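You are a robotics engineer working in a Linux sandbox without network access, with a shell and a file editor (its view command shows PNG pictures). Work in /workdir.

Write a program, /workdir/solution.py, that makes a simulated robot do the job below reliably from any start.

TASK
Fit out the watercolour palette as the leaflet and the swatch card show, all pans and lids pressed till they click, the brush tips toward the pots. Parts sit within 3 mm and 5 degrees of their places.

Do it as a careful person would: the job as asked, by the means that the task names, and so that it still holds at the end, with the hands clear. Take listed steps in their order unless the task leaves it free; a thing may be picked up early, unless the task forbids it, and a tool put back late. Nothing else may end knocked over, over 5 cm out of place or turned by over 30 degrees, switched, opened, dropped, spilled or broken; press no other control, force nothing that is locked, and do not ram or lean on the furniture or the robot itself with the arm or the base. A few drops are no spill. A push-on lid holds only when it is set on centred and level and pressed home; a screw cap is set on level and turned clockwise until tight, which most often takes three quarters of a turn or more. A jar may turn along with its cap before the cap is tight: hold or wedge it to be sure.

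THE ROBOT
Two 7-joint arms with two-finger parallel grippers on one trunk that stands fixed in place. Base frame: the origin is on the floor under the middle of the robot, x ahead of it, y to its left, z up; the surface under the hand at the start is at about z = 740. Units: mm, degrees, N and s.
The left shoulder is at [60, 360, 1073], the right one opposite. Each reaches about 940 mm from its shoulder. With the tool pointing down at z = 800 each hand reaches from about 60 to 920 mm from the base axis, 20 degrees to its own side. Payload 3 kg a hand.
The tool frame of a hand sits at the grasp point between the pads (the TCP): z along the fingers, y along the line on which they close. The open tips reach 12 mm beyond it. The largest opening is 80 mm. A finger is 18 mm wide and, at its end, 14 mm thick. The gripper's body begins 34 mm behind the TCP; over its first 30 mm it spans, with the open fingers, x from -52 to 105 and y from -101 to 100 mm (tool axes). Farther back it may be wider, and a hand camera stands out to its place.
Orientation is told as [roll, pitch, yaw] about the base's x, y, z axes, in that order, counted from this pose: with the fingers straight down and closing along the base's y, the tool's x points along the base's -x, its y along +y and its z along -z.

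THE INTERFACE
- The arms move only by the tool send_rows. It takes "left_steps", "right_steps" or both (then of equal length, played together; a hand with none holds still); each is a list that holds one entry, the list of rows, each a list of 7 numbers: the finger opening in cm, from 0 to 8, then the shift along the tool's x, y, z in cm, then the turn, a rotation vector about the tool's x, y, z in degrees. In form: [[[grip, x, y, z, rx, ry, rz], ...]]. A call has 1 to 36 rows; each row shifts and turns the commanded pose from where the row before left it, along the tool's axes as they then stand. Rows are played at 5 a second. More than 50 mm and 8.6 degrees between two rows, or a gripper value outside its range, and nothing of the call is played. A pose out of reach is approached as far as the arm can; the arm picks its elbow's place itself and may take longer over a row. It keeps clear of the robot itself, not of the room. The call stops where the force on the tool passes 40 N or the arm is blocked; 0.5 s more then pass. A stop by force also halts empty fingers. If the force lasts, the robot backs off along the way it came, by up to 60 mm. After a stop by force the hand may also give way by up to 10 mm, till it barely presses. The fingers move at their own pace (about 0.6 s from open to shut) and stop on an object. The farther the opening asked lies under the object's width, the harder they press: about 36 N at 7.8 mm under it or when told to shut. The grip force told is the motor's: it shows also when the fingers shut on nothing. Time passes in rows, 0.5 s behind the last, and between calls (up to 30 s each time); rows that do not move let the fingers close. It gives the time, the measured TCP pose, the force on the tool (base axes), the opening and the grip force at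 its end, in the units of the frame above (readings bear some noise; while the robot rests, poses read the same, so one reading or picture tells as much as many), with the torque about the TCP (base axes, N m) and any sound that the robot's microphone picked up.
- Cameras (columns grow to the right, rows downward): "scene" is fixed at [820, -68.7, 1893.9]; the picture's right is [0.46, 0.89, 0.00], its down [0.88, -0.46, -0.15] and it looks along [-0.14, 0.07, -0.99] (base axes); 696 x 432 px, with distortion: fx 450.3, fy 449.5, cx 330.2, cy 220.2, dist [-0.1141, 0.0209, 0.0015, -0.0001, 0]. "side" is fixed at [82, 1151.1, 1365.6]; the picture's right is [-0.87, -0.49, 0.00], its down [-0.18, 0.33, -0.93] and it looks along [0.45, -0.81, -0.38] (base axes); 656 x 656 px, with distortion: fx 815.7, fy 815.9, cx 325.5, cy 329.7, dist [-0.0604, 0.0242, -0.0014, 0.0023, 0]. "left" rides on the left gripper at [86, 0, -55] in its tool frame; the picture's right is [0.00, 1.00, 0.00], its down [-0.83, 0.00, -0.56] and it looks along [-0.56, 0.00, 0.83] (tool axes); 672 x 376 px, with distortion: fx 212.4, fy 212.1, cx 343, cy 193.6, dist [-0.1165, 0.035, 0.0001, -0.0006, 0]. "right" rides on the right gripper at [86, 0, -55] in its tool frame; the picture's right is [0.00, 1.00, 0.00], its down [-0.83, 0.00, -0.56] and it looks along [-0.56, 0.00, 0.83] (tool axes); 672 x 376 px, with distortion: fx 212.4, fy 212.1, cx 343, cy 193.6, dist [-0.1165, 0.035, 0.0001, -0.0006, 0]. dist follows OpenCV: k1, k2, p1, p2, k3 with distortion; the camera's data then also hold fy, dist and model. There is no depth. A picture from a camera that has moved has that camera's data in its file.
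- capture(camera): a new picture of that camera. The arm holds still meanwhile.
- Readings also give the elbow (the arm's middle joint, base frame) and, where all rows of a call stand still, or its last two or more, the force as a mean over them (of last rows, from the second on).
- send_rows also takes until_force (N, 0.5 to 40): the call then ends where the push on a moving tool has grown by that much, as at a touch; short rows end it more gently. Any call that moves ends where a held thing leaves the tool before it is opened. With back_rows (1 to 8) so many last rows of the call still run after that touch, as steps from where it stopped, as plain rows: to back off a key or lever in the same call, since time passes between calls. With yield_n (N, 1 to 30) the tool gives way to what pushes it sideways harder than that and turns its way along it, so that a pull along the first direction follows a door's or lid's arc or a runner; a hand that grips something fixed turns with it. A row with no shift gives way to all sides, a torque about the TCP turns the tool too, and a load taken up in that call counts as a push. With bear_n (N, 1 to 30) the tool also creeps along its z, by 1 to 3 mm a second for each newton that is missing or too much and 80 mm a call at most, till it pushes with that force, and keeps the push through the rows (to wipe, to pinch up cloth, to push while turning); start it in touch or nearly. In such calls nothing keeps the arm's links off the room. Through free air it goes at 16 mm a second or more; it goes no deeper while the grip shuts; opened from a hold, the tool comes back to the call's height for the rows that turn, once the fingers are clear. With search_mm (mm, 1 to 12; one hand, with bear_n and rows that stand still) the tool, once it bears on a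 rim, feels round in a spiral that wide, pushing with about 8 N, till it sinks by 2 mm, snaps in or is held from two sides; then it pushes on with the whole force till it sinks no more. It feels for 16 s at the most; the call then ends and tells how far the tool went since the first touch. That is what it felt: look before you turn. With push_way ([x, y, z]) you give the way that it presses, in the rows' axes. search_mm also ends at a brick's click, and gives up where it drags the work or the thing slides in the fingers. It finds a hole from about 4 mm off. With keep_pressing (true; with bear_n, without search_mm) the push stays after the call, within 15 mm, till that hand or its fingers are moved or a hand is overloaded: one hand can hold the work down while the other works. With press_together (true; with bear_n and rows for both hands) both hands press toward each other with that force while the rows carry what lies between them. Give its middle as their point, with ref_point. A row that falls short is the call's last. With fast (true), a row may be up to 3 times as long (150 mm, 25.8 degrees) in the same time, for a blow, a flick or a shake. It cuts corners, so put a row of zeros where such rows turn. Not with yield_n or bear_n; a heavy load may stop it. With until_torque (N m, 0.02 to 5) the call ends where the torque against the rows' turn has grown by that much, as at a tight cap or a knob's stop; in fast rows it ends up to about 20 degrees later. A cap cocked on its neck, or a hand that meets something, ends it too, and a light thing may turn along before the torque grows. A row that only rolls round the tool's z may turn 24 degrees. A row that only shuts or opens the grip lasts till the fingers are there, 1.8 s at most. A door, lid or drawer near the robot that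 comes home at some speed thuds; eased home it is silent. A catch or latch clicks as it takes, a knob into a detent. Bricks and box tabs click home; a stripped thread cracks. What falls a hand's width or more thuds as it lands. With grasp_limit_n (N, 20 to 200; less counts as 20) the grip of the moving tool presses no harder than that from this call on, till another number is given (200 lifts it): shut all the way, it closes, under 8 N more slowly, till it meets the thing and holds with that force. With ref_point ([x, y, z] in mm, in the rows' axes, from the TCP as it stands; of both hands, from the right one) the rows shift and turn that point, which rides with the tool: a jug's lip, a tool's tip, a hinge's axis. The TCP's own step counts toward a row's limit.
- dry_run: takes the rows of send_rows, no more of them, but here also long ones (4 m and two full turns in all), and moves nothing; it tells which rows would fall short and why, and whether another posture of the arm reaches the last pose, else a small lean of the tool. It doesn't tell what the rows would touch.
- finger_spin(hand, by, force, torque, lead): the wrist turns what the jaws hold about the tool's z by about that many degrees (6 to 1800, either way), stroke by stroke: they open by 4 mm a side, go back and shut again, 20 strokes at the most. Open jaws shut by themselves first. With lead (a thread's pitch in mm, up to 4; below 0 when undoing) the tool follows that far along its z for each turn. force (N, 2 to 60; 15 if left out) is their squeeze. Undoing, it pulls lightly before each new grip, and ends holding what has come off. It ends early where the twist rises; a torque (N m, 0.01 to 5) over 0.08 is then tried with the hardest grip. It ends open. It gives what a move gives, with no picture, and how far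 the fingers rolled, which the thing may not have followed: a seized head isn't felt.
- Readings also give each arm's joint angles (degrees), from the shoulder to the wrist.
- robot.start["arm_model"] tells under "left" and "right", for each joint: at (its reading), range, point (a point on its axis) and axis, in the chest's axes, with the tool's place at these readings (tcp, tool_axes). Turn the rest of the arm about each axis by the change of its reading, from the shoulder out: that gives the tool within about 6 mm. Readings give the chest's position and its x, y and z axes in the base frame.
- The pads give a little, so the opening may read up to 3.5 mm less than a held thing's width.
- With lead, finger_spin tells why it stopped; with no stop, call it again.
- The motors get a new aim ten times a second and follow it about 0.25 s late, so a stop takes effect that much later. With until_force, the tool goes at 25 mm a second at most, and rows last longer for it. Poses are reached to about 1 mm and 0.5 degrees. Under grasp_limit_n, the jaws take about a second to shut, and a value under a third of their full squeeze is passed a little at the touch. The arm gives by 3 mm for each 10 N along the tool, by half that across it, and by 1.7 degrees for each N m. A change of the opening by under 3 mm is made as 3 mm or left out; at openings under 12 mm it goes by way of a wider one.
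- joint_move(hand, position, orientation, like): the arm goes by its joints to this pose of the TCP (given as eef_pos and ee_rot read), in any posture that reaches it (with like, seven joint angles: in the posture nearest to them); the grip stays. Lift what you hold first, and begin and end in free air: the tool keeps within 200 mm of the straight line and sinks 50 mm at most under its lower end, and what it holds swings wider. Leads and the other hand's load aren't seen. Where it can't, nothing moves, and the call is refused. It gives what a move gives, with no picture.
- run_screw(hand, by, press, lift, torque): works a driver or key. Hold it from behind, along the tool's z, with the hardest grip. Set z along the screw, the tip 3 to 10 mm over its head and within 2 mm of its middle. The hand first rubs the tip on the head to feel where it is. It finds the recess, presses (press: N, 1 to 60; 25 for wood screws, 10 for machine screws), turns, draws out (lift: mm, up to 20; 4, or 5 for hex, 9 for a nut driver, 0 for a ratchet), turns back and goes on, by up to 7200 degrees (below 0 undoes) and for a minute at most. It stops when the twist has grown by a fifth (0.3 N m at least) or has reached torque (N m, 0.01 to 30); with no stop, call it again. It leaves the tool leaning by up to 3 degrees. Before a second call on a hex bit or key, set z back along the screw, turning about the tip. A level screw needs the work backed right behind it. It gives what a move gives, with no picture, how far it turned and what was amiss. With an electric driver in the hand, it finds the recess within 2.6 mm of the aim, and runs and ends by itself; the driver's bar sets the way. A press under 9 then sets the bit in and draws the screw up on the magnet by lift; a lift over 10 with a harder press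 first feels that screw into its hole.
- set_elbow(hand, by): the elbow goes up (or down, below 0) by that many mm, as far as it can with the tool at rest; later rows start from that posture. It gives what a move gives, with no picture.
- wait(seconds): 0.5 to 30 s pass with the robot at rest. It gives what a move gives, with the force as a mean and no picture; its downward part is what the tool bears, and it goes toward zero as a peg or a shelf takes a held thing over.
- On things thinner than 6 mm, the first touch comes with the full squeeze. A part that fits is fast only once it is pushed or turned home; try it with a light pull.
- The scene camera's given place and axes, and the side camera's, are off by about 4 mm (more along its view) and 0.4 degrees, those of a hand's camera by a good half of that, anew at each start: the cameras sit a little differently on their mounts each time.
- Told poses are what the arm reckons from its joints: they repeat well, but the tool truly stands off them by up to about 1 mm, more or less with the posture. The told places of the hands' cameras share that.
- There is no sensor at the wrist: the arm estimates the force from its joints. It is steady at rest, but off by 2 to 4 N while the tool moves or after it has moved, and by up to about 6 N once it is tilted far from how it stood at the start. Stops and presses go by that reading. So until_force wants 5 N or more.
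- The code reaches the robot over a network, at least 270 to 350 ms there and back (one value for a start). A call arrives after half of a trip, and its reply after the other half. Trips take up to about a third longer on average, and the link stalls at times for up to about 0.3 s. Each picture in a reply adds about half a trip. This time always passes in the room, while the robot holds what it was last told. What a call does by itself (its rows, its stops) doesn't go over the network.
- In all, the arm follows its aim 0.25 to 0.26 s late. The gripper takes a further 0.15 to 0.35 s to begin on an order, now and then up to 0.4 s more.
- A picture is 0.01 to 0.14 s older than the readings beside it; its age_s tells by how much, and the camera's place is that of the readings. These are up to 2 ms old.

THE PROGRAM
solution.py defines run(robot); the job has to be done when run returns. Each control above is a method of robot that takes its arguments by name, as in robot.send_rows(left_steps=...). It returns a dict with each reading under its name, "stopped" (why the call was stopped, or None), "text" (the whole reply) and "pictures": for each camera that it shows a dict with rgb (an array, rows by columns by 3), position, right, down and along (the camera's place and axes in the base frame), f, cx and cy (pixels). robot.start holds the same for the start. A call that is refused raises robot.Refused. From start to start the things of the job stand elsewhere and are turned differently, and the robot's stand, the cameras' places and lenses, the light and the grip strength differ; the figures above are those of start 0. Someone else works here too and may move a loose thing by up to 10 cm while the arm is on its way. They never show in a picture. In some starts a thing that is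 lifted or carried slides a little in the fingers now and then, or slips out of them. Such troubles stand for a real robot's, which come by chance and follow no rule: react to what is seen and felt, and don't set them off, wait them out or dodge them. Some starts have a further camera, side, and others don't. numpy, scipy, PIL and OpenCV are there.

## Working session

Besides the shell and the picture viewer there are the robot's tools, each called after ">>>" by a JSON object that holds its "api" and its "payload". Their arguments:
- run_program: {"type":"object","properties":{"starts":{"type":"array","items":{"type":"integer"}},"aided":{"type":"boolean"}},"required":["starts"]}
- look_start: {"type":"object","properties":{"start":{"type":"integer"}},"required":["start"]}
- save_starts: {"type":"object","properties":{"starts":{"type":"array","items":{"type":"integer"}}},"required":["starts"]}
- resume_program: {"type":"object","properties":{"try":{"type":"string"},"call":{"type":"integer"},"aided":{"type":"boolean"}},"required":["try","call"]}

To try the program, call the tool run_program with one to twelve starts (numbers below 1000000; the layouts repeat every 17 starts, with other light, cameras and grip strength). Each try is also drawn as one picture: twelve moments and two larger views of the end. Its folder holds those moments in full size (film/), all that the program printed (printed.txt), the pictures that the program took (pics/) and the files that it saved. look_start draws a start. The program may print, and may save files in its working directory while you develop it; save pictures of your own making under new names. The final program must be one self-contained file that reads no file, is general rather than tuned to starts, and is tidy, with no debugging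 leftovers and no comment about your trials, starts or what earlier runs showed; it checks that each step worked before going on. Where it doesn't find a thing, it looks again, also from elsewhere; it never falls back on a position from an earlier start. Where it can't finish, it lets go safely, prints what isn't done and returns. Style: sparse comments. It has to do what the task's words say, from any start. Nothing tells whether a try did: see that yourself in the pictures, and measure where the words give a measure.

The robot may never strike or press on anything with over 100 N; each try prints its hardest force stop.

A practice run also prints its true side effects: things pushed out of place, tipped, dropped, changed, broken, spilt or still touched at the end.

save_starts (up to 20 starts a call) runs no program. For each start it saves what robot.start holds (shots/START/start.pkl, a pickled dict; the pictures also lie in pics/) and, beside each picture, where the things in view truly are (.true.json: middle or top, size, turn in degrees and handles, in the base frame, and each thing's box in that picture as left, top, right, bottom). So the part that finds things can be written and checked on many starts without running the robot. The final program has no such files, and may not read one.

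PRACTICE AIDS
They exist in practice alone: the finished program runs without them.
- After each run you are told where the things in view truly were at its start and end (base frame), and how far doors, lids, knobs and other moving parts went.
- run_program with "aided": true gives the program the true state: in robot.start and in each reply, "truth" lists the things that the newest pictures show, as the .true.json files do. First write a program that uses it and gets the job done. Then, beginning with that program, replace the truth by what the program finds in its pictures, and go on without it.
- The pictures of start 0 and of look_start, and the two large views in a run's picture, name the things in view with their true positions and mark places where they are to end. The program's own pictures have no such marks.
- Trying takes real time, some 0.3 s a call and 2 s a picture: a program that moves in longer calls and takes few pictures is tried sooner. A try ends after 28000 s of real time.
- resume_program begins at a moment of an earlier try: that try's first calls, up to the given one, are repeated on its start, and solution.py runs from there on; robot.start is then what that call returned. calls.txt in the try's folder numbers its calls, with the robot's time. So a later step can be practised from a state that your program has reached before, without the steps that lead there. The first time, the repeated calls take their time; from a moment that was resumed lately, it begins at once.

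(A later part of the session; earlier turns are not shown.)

View /workdir/v/a.png

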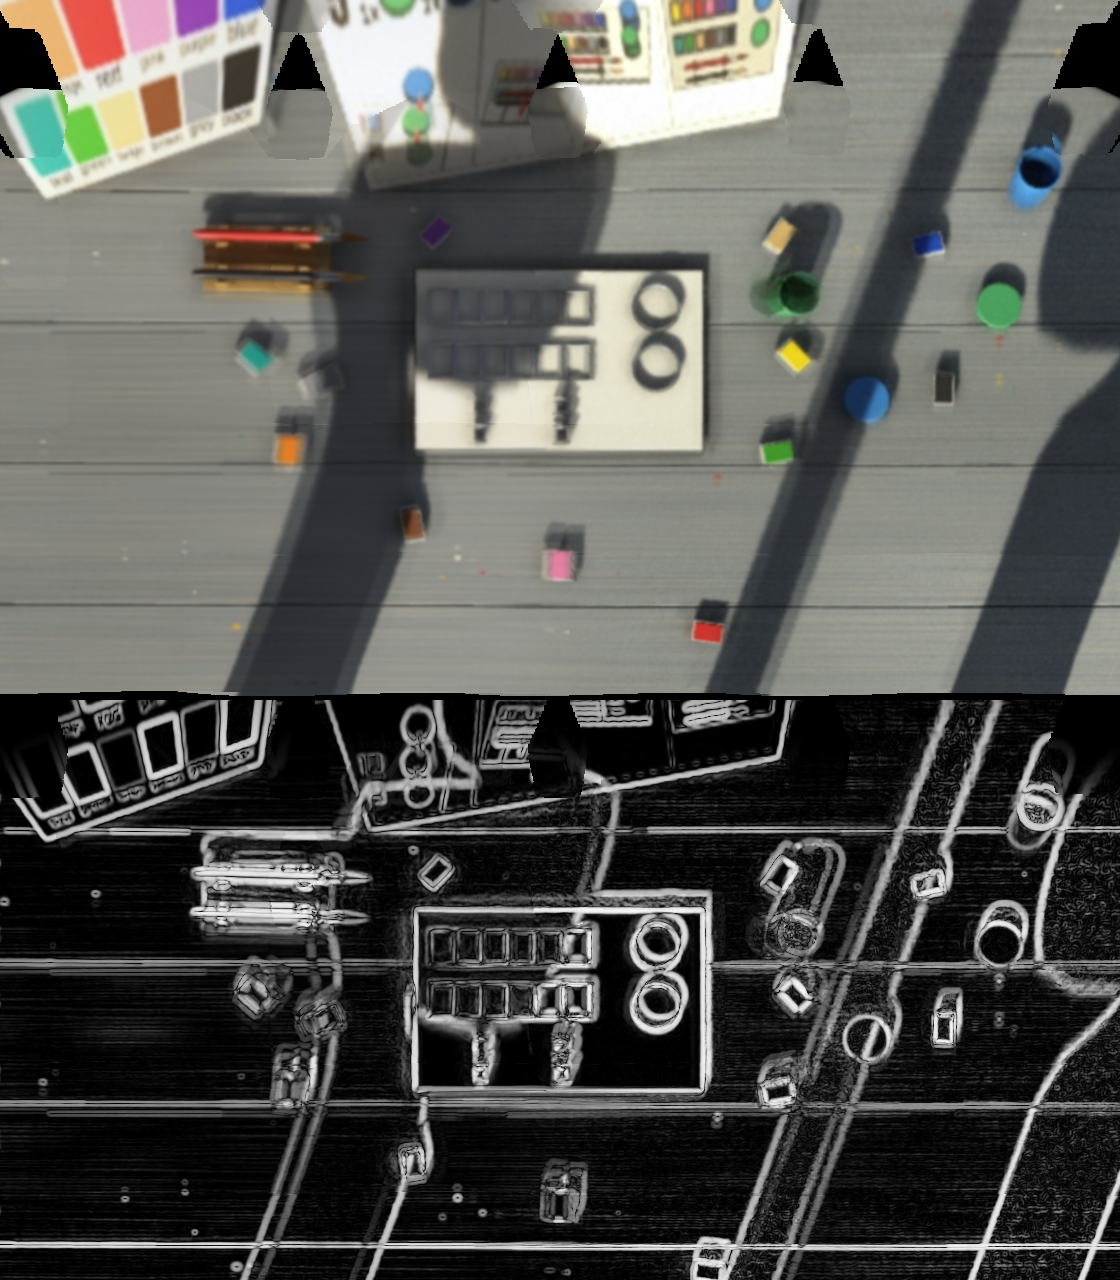

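View /workdir/v/b.png

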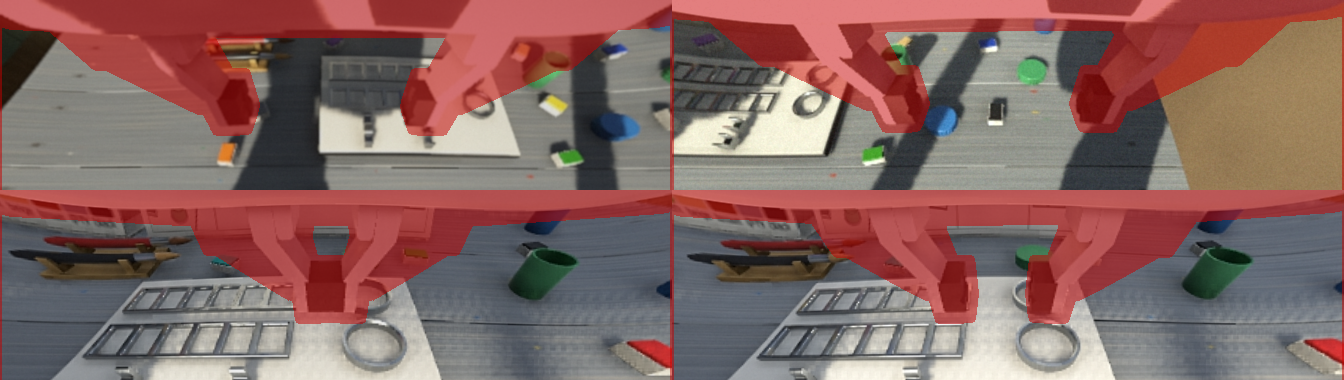

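```bash
cd /workdir; ls; ls src dev runs; echo ------; cat src/1_model.py; echo ------; cat src/2_view.py; echo -----; cat dev/t.py
```

```text
dev
pics
runs
shots
solution.py
src
start0
v
dev:
base.py
e1.py
e2.py
e3.py
e4.py
e5.py
g1.py
g2.py
g3.py
g4.py
geo.py
leaf.pkl
t.py
util.py
x0.pkl
x1.pkl

runs:
002_start0
003_start0
003_start1
003_start2
004_start3
004_start4
004_start5
004_start6
004_start7
004_start8
004_start9
005_start10
005_start11
005_start12
005_start13
005_start14
005_start15
005_start16
006_start0
007_start0
008_start0
009_start0

src:
1_model.py
2_view.py
------
"""Fits out the watercolour palette: pans row by row, pots, lids, brushes.

Millimetres and degrees in the base frame. The palette's own axes are u (toward the pots) and v (toward the back row).
"""
import cv2
import numpy as np
from scipy.optimize import linear_sum_assignment
from scipy.spatial.transform import Rotation

TABLE = 740.0
HANDS = ('left', 'right')
DOWN = np.diag([-1.0, 1.0, -1.0])

# The order of the swatch card, as the leaflet lays it out.
COLOURS = ('yellow', 'orange', 'red', 'pink', 'purple', 'blue', 'teal', 'green', 'beige', 'brown', 'grey', 'black')
WELLS = {c: (-117.5 + 27.0 * (i % 6), 52.0 - 54.0 * (i // 6)) for i, c in enumerate(COLOURS)}
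RINGS = {'blue': (97.0, 52.0), 'green': (97.0, -8.0)}
BRUSH_PLACES = {'red': (-20.0, -47.0), 'black': (-20.0, -75.0)}
CLIPS = [(u, v) for u in (-79.5, 2.5) for _, v in BRUSH_PLACES.values()]
PLATE, WALL, RING, CLIP = 12.0, 15.5, 19.0, 25.5


def turn(yaw):
    c, s = np.cos(np.radians(yaw)), np.sin(np.radians(yaw))
    return np.array([[c, -s, 0.0], [s, c, 0.0], [0.0, 0.0, 1.0]])


def rotation(vector):
    return cv2.Rodrigues(np.radians(np.asarray(vector, float)))[0]


def tool_axes(yaw, lean=0.0):
    """Lean tips the fingers away from the camera's side, about the line on which they close."""
    return turn(yaw) @ rotation([0, -lean, 0]) @ DOWN


def wrap(angle, period=360.0):
    return (angle + period / 2) % period - period / 2


def placed(points, pose):
    """Points of a thing in the base frame; pose is x, y, z of its foot and its yaw."""
    return np.asarray(points, float) @ turn(pose[3]).T + pose[:3]


def box(xs, ys, zs):
    return np.array([(x, y, z) for x in xs for y in ys for z in zs], float)


------
def finger_hulls(opening):
    hulls = [box((-50, 32), (-105, 105), (-60, -37))]
    for s in (-1, 1):
        y = s * opening / 2
        hulls.append(box((-10, 10), (y - s, y + 15 * s), (-6, 13.5)))
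        hulls.append(np.vstack([box((-11, 11), (y + 6 * s, y + 17 * s), (0,)), box((-14, 14), (y + 12 * s, y + 42 * s), (-24,))]))
        hulls.append(box((-15, 15), (y + 8 * s, y + 42 * s), (-45, -22)))
    return hulls


class View:
    """A picture with its camera; mount corrects the told place of the camera, in the camera's axes."""

    def __init__(self, picture, mount, tool=None, opening=80.0):
        self.rgb = np.asarray(picture['rgb'])[..., :3]
        self.log = cv2.GaussianBlur(np.log(self.rgb.astype(np.float32) + 14), (0, 0), 0.5)
        self.focal = np.array([picture['f'], picture.get('fy', picture['f'])])
        self.centre = np.array([picture['cx'], picture['cy']])
        self.dist = np.asarray(picture.get('dist', np.zeros(5)), float)
        left, _, right = np.linalg.svd(np.array([picture['right'], picture['down'], picture['along']]).T)
        self.told = np.asarray(picture['position'], float), left @ right
        self.tool = tool
        self.remount(mount)
        self.free = np.zeros(self.rgb.shape[:2], np.uint8)
        self.free[2:-2, 2:-2] = 1
        if tool is not None:
            for hull in finger_hulls(opening):
                self.cover(hull @ tool[1].T + tool[0], 3)

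    def remount(self, mount):
        origin, axes = self.told
        self.origin, self.axes = origin + axes @ mount[:3], axes @ rotation(mount[3:])

    def project(self, points):
        d = (points - self.origin) @ self.axes
        depth = np.maximum(d[..., 2], 0.3 * np.hypot(d[..., 0], d[..., 1]) + 1e-6)
        x, y = d[..., 0] / depth, d[..., 1] / depth
        k1, k2, p1, p2, k3 = self.dist
        r2 = x * x + y * y
        scale = 1 + r2 * (k1 + r2 * (k2 + r2 * k3))
        u = x * scale + 2 * p1 * x * y + p2 * (r2 + 2 * x * x)
        v = y * scale + p1 * (r2 + 2 * y * y) + 2 * p2 * x * y
        return np.stack([u, v], -1) * self.focal + self.centre

    def cover(self, corners, margin=2):
        """Leaves out the pixels behind a convex body."""
        blend = np.linspace(0, 1, 7)[:, None, None, None]
        points = (corners[:, None] * blend + corners[None] * (1 - blend)).reshape(-1, 3)
        points = points[(points - self.origin) @ self.axes[:, 2] > 5]
        if len(points) > 2:
            outline = cv2.convexHull(np.clip(self.project(points), -3000, 3000).round().astype(np.int32))
            cv2.fillConvexPoly(self.free, outline, 0)
            cv2.polylines(self.free, [outline], True, 0, 2 * margin)

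    def pick(self, image, pixels, mode=cv2.INTER_LINEAR):
        pixels = np.asarray(pixels, np.float32)
        flat = pixels.reshape(-1, pixels.shape[-2], 2)
        out = cv2.remap(image, flat, None, mode, borderMode=cv2.BORDER_CONSTANT)
        return out.reshape(pixels.shape[:-1] + image.shape[2:])

    def sees(self, pixels):
        return self.pick(self.free, pixels, cv2.INTER_NEAREST) > 0

    def sharpness(self, points):
        """Pixels for each millimetre of a level surface, the poorer way."""
        d = points - self.origin
        reach = np.linalg.norm(d, axis=-1)
        return self.focal[0] * np.abs(d[..., 2]) / reach ** 2


class Map:
    """Top view, at one height, of a piece of the table: edges (their angle doubled) and colours of several views."""

    def __init__(self, views, low, high, z, step=1.0):
        self.low, self.step = np.array(low[:2], float), step
        xs, ys = (np.arange(low[i], high[i], step, dtype=np.float32) for i in (0, 1))
        self.grid = np.stack([*np.meshgrid(xs, ys, indexing='ij'), np.full((len(xs), len(ys)), z, np.float32)], -1)
        shape = self.grid.shape[:2]
        self.edges, self.colour, self.weight = np.zeros(shape + (2,), np.float32), np.zeros(shape + (3,), np.float32), np.zeros(shape, np.float32)
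        for view in views:
            self.add(view)
        self.edges /= self.weight[..., None] + 0.01
        self.colour /= self.weight[..., None] + 1e-6

    def add(self, view):
        coarse = self.grid[::8, ::8]
        rows, columns = np.nonzero(view.sees(view.project(coarse)) & (view.sharpness(coarse) > 0.25))
        if not len(rows):
            return
        part = np.s_[max(0, 8 * rows.min() - 8):8 * rows.max() + 9, max(0, 8 * columns.min() - 8):8 * columns.max() + 9]
        pixels = view.project(self.grid[part])
        weight = np.clip(view.sharpness(self.grid[part]) - 0.25, 0, 0.7) ** 2 * view.sees(pixels)
        weight = cv2.erode(weight.astype(np.float32), np.ones((3, 3), np.uint8))
        image = cv2.GaussianBlur(view.pick(view.log, pixels), (0, 0), 0.7)
        gx, gy = cv2.Sobel(image, -1, 0, 1) / 8, cv2.Sobel(image, -1, 1, 0) / 8
        edges = np.stack([(gx * gx - gy * gy).mean(2), (2 * gx * gy).mean(2)], -1)
        edges /= np.linalg.norm(edges, axis=2, keepdims=True) + 0.04 ** 2
        self.edges[part] += edges * weight[..., None]
        self.colour[part] += image * weight[..., None]
        self.weight[part] += weight

    def kernel(self, points, values):
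        cells = points[:, :2] / self.step
        half = int(np.abs(cells).max()) + 2
        kernel = np.zeros((2 * half + 1, 2 * half + 1), np.float32)
        base = np.floor(cells).astype(int)
        for corner in ((0, 0), (0, 1), (1, 0), (1, 1)):
            share = np.prod(1 - np.abs(cells - base - corner), axis=1)
            np.add.at(kernel, tuple((base + corner + half).T), values * share / len(points))
        return kernel

    def mean(self, image, points, values=1.0):
        return cv2.filter2D(image, -1, self.kernel(points, values), borderType=cv2.BORDER_CONSTANT)

    def support(self, points, tangents):
        """For each place of an outline, how well the edges run along it."""
        doubled = 2 * np.arctan2(tangents[:, 1], tangents[:, 0])
        return -self.mean(self.edges[..., 0], points, np.cos(doubled)) - self.mean(self.edges[..., 1], points, np.sin(doubled))

    def peaks(self, score, least, apart, most):
        score = score.copy()
        found = []
        while len(found) < most and score.max() > least:
            cell = np.unravel_index(score.argmax(), score.shape)
            found.append((float(score[cell]), self.grid[cell].astype(float), cell))
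            cv2.circle(score, (int(cell[1]), int(cell[0])), int(apart / self.step), -9, -1)
        return found


-----
import sys, glob, pickle, json, time
sys.path.insert(0, '/workdir/dev')
for _f in sorted(glob.glob('/workdir/src/[0-9]*.py')): exec(compile(open(_f).read(), _f, 'exec'))
def save(n, im): cv2.imwrite(f'/workdir/v/{n}.png', np.ascontiguousarray(im[..., ::-1]) if im.ndim == 3 else im)
def tile(ims, cols):
    ims = list(ims)
    while len(ims) % cols: ims.append(np.zeros_like(ims[0]))
    return np.vstack([np.hstack(ims[i:i+cols]) for i in range(0, len(ims), cols)])
def rundir(n): return glob.glob(f'/workdir/runs/00[345]_start{n}')[0]
def oldviews(d, pat='*survey'):
    out = []
    for f in sorted(glob.glob(f'{d}/snap_{pat}.pkl')):
        p = pickle.load(open(f, 'rb')); h = f.split('/')[-1].split('_')[2]; r = p['reading']
        tool = None if h == 'scene' else (np.array(r[h+'_eef_pos']), Rotation.from_euler('xyz', r[h+'_ee_rot'], degrees=True).as_matrix() @ DOWN)
        v = View(p, np.zeros(6), tool, r.get(h+'_width', 80)); v.hand = h; out.append(v)
    return out
def truth(n):
    T = {}
    for f in glob.glob(f'/workdir/shots/{n % 17}/pics/*.true.json'):
        th = json.load(open(f))['things']
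        if len(th) == 16:
            names = ['palette', 'blue pot', 'green pot', 'red brush', 'black brush'] + [c+' pan' for c in COLOURS[:11]]
            return {k: np.array(t['centre']+[t['yaw']]) for k, t in zip(names, th)}
def top(im): return np.ascontiguousarray(im[::-1, ::-1])
def unlog(c): return np.clip(np.exp(c)-14, 0, 255).astype(np.uint8)
```

```bash
cd /workdir; cat dev/base.py; echo ------; cat dev/e5.py; echo; ls start0/pics; ls runs/009*; cat shots/0/*.true.json 2>/dev/null | head -c 1500; ls shots/0 shots/0/pics
```

```text
import numpy as np, cv2, pickle, os, sys
from scipy.spatial.transform import Rotation as Rot
DOWN = np.diag([-1.0, 1.0, -1.0])
def rot_of(rpy): return Rot.from_euler('xyz', rpy, degrees=True).as_matrix() @ DOWN
def rpy_of(R): return Rot.from_matrix(R @ DOWN).as_euler('xyz', degrees=True)
def yawR(yaw, lean=0.0):
    return Rot.from_euler('z', yaw, degrees=True).as_matrix() @ Rot.from_euler('y', -lean, degrees=True).as_matrix() @ DOWN
def project(pic, P):
    P = np.asarray(P, float)
    d = P - np.asarray(pic['position'])
    x = d @ np.asarray(pic['right']); y = d @ np.asarray(pic['down']); z = d @ np.asarray(pic['along'])
    x = x / z; y = y / z
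    k1, k2, p1, p2, k3 = pic.get('dist', [0]*5)
    r2 = x*x + y*y; s = 1 + k1*r2 + k2*r2*r2 + k3*r2**3
    u = x*s + 2*p1*x*y + p2*(r2 + 2*x*x); v = y*s + p1*(r2 + 2*y*y) + 2*p2*x*y
    return np.stack([pic['f']*u + pic['cx'], pic.get('fy', pic['f'])*v + pic['cy']], -1)
def ray(pic, uv):
    K = np.array([[pic['f'], 0, pic['cx']], [0, pic.get('fy', pic['f']), pic['cy']], [0, 0, 1]])
    q = cv2.undistortPointsIter(np.asarray(uv, float).reshape(-1, 1, 2), K, np.asarray(pic['dist'], float), None, None, (3, 50, 1e-9)).reshape(-1, 2)
    return q[:, :1]*np.asarray(pic['right']) + q[:, 1:]*np.asarray(pic['down']) + np.asarray(pic['along'])
def onplane(pic, uv, z):
    d = ray(pic, uv); o = np.asarray(pic['position'])
    return o + d*((z - o[2])/d[:, 2:])
class Rig:
    def __init__(s, robot):
        s.r = robot; s.last = robot.start; s.grip = {h: robot.start[h+'_width'] for h in ('left', 'right')}; s.n = 0
    def pose(s, h): return np.array(s.last[h+'_eef_pos'], float), rot_of(s.last[h+'_ee_rot'])
    def rows(s, p0, R0, p1, R1, g, step=45, ang=8):
        rv = Rot.from_matrix(R0.T @ R1).as_rotvec()
        n = max(1, int(np.ceil(max(np.linalg.norm(p1-p0)/step, np.degrees(np.linalg.norm(rv))/ang))))
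        out = []; R = R0
        for i in range(n):
            out.append([g/10, *(R.T @ (p1-p0)/n/10), *np.degrees(rv/n)]); R = R @ Rot.from_rotvec(rv/n).as_matrix()
        return [[float(x) for x in r] for r in out]
    def go(s, h, p, R=None, g=None, step=45, hold=1, **kw):
        p0, R0 = s.pose(h)
        if R is None: R = R0
        if g is not None: s.grip[h] = g
        rows = s.rows(p0, R0, np.array(p, float), R, s.grip[h], step) + [[s.grip[h]/10, 0, 0, 0, 0, 0, 0]]*hold
        while rows:
            s.last = s.r.send_rows(**{h+'_steps': [rows[:36]]}, **kw); rows = rows[36:]
            if s.last['stopped']: print('STOPPED', s.last['stopped']); break
        p1, R1 = s.pose(h)
        print(h, 'go', np.round(p, 1), 'err', np.round(p1-p, 1), np.round(np.degrees(Rot.from_matrix(R1 @ R.T).as_rotvec()), 1), 'F', s.last[h+'_contact_force'], 'w', s.last[h+'_width'], 't', s.last['clock'], list(s.last.get('pictures', {})))
        return s.last
    def snap(s, cam, tag=''):
        r = s.r.capture(camera=cam); pic = r['pictures'][cam]
        d = dict(pic); d['reading'] = {k: v for k, v in s.last.items() if k not in ('pictures', 'arm_model')}; d['reply'] = {k: v for k, v in r.items() if k != 'pictures'}
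        pickle.dump(d, open(f'snap_{s.n:03d}_{cam}_{tag}.pkl', 'wb')); s.n += 1
        return pic
class Rig2(Rig):
    def __init__(s, robot):
        super().__init__(robot); s.cmd = {h: s.pose(h) for h in ('left', 'right')}
    def go(s, h, p=None, R=None, g=None, step=45, hold=0, tag=None, **kw):
        p0, R0 = s.cmd[h]
        if R is None: R = R0
        if p is None: p = p0
        if g is not None: s.grip[h] = g
        p = np.array(p, float)
        rows = s.rows(p0, R0, p, R, s.grip[h], step) + [[s.grip[h]/10, 0, 0, 0, 0, 0, 0]]*hold
        while rows:
            s.last = s.r.send_rows(**{h+'_steps': [rows[:36]]}, **kw); rows = rows[36:]
            if s.last['stopped']: break
        p1, R1 = s.pose(h)
        s.cmd[h] = (p1, R) if s.last['stopped'] or 'bear_n' in kw else (p, R) if 'until_force' in kw or tag == 'step' else ((p+p1)/2 if np.abs(p-p1).max() < 2 else p1, R)
        extra = [l for l in s.last['text'].split('\n') if not l.startswith(('left', 'right', 'clock', 'chest', 'stops so'))]
        if tag or extra: print(tag, 'z %.1f' % p1[2], 'err', np.round(p1-p, 1), 'F', s.last[h+'_contact_force'], 'w', s.last[h+'_width'], s.last[h+'_finger_force'], [e[:260] for e in extra], 't', s.last['clock'])
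        return s.last
------
def run(robot):
    log = open('log.txt', 'w'); sys.stdout, old = log, sys.stdout
    try: body(robot)
    finally: sys.stdout = old; log.close()
def body(robot):
    g = Rig2(robot); h = 'right'
    g.go('left', [400, 520, 950], yawR(0))
    p0, R0 = g.cmd[h]
    for tgt in ([863, -423, 770], [800, -423, 770]):
        r = robot.dry_run(right_steps=[g.rows(p0, R0, np.array(tgt, float), yawR(0), 80, 4000, 700)]); print({k: v for k, v in r.items() if k != 'text'}, r['text'])
    def carry(p, Rp, w, q, Rq, zs, f, wide, zc, way=None):
        g.go(h, [*p[:2], 850], Rp, wide); g.go(h, [*p[:2], p[2]+40], hold=1); g.snap(h, 'pre')
        g.go(h, p, step=15, tag='down'); g.go(h, g=0, hold=2, tag='grip')
        r = g.go(h, [*p[:2], zc], step=20, tag='up')
        if r['stopped']: g.go(h, g=wide); return carry(p, Rp, w, q, Rq, zs, f, wide, zc, way)
        g.snap(h, 'held')
        r = g.go(h, [*q, zc], Rq, step=30)
        assert not r['stopped']
        g.go(h, [*q, zs+22], step=15, tag='hover'); g.snap(h, 'hover')
        g.go(h, [*q, zs+11], step=5, tag='hover'); g.snap(h, 'hover')
        for k in f: g.go(h, hold=8, bear_n=k, yield_n=2, tag=f'bear{k}', **({'push_way': way} if way else {}))
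        g.snap(h, 'in'); g.go(h, g=w, hold=1, tag='open'); g.go(h, [*g.cmd[h][0][:2], 840], step=20); g.snap(h, 'after')
    ring = {'b': (589.88+50.17, 1.43-96.97), 'g': (589.88-7.6, 1.43-96.97)}
    R = yawR(0, 15)
    print('BLUE POT'); carry([863, -422, 768], R, 52, ring['b'], R, 780, (6, 15, 25), 64, 820, [float(v) for v in R.T @ [0, 0, -1]])
    print('GREEN POT'); carry([684, -296, 768], yawR(0), 52, ring['g'], yawR(0), 780, (6, 15, 25), 64, 820)
    print('BLUE LID'); carry([665.7, -451.8, 755], yawR(0), 54, ring['b'], yawR(0), 797, (6, 12, 18, 24, 30), 64, 825)
    print('GREEN LID'); carry([732.3, -100.8, 755], yawR(0), 54, ring['g'], yawR(0), 797, (6, 12, 18, 24, 30), 64, 825)
    g.go(h, [450, -400, 950]); h = 'left'
    for name, c, v in (('RED', (757, 202), -46.7), ('BLACK', (717, 200), -74.7)):
        a = np.radians(-87); p = np.array(c) - 18*np.array([np.cos(a), np.sin(a)])
        print(name); carry([*p, 765], yawR(-87), 15, (590+v-0.5, 38.5), yawR(-90), 768, (6, 12, 18, 25), 24, 810)
    g.go(h, [640, 0, 860], yawR(0, -15), 80); g.snap(h, 'end'); g.go(h, [570, 30, 810], yawR(0, -5), 80); g.snap(h, 'end')

000_left.json
000_left.png
000_right.json
000_right.png
000_scene.json
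000_scene.png
000_side.json
000_side.png
calls.txt
film
film.png
log.txt
pics
printed.txt
snap_000_right_pre.pkl
snap_001_right_held.pkl
snap_002_right_hover.pkl
snap_003_right_hover.pkl
snap_004_right_in.pkl
snap_005_right_after.pkl
snap_006_right_pre.pkl
snap_007_right_held.pkl
snap_008_right_hover.pkl
snap_009_right_hover.pkl
snap_010_right_in.pkl
snap_011_right_after.pkl
snap_012_right_pre.pkl
snap_013_right_held.pkl
snap_014_right_hover.pkl
snap_015_right_hover.pkl
snap_016_right_in.pkl
snap_017_right_after.pkl
snap_018_right_pre.pkl
snap_019_right_held.pkl
snap_020_right_hover.pkl
snap_021_right_hover.pkl
snap_022_right_in.pkl
snap_023_right_after.pkl
snap_024_left_pre.pkl
snap_025_left_held.pkl
snap_026_left_hover.pkl
snap_027_left_hover.pkl
snap_028_left_in.pkl
snap_029_left_after.pkl
snap_030_left_pre.pkl
snap_031_left_held.pkl
snap_032_left_hover.pkl
snap_033_left_hover.pkl
snap_034_left_in.pkl
snap_035_left_after.pkl
snap_036_left_end.pkl
snap_037_left_end.pkl
solution.py
shots/0:
pics
start.pkl

shots/0/pics:
000_left.json
000_left.png
000_left.true.json
000_right.json
000_right.png
000_right.true.json
000_scene.json
000_scene.png
000_scene.true.json
000_side.json
000_side.png
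000_side.true.json
```

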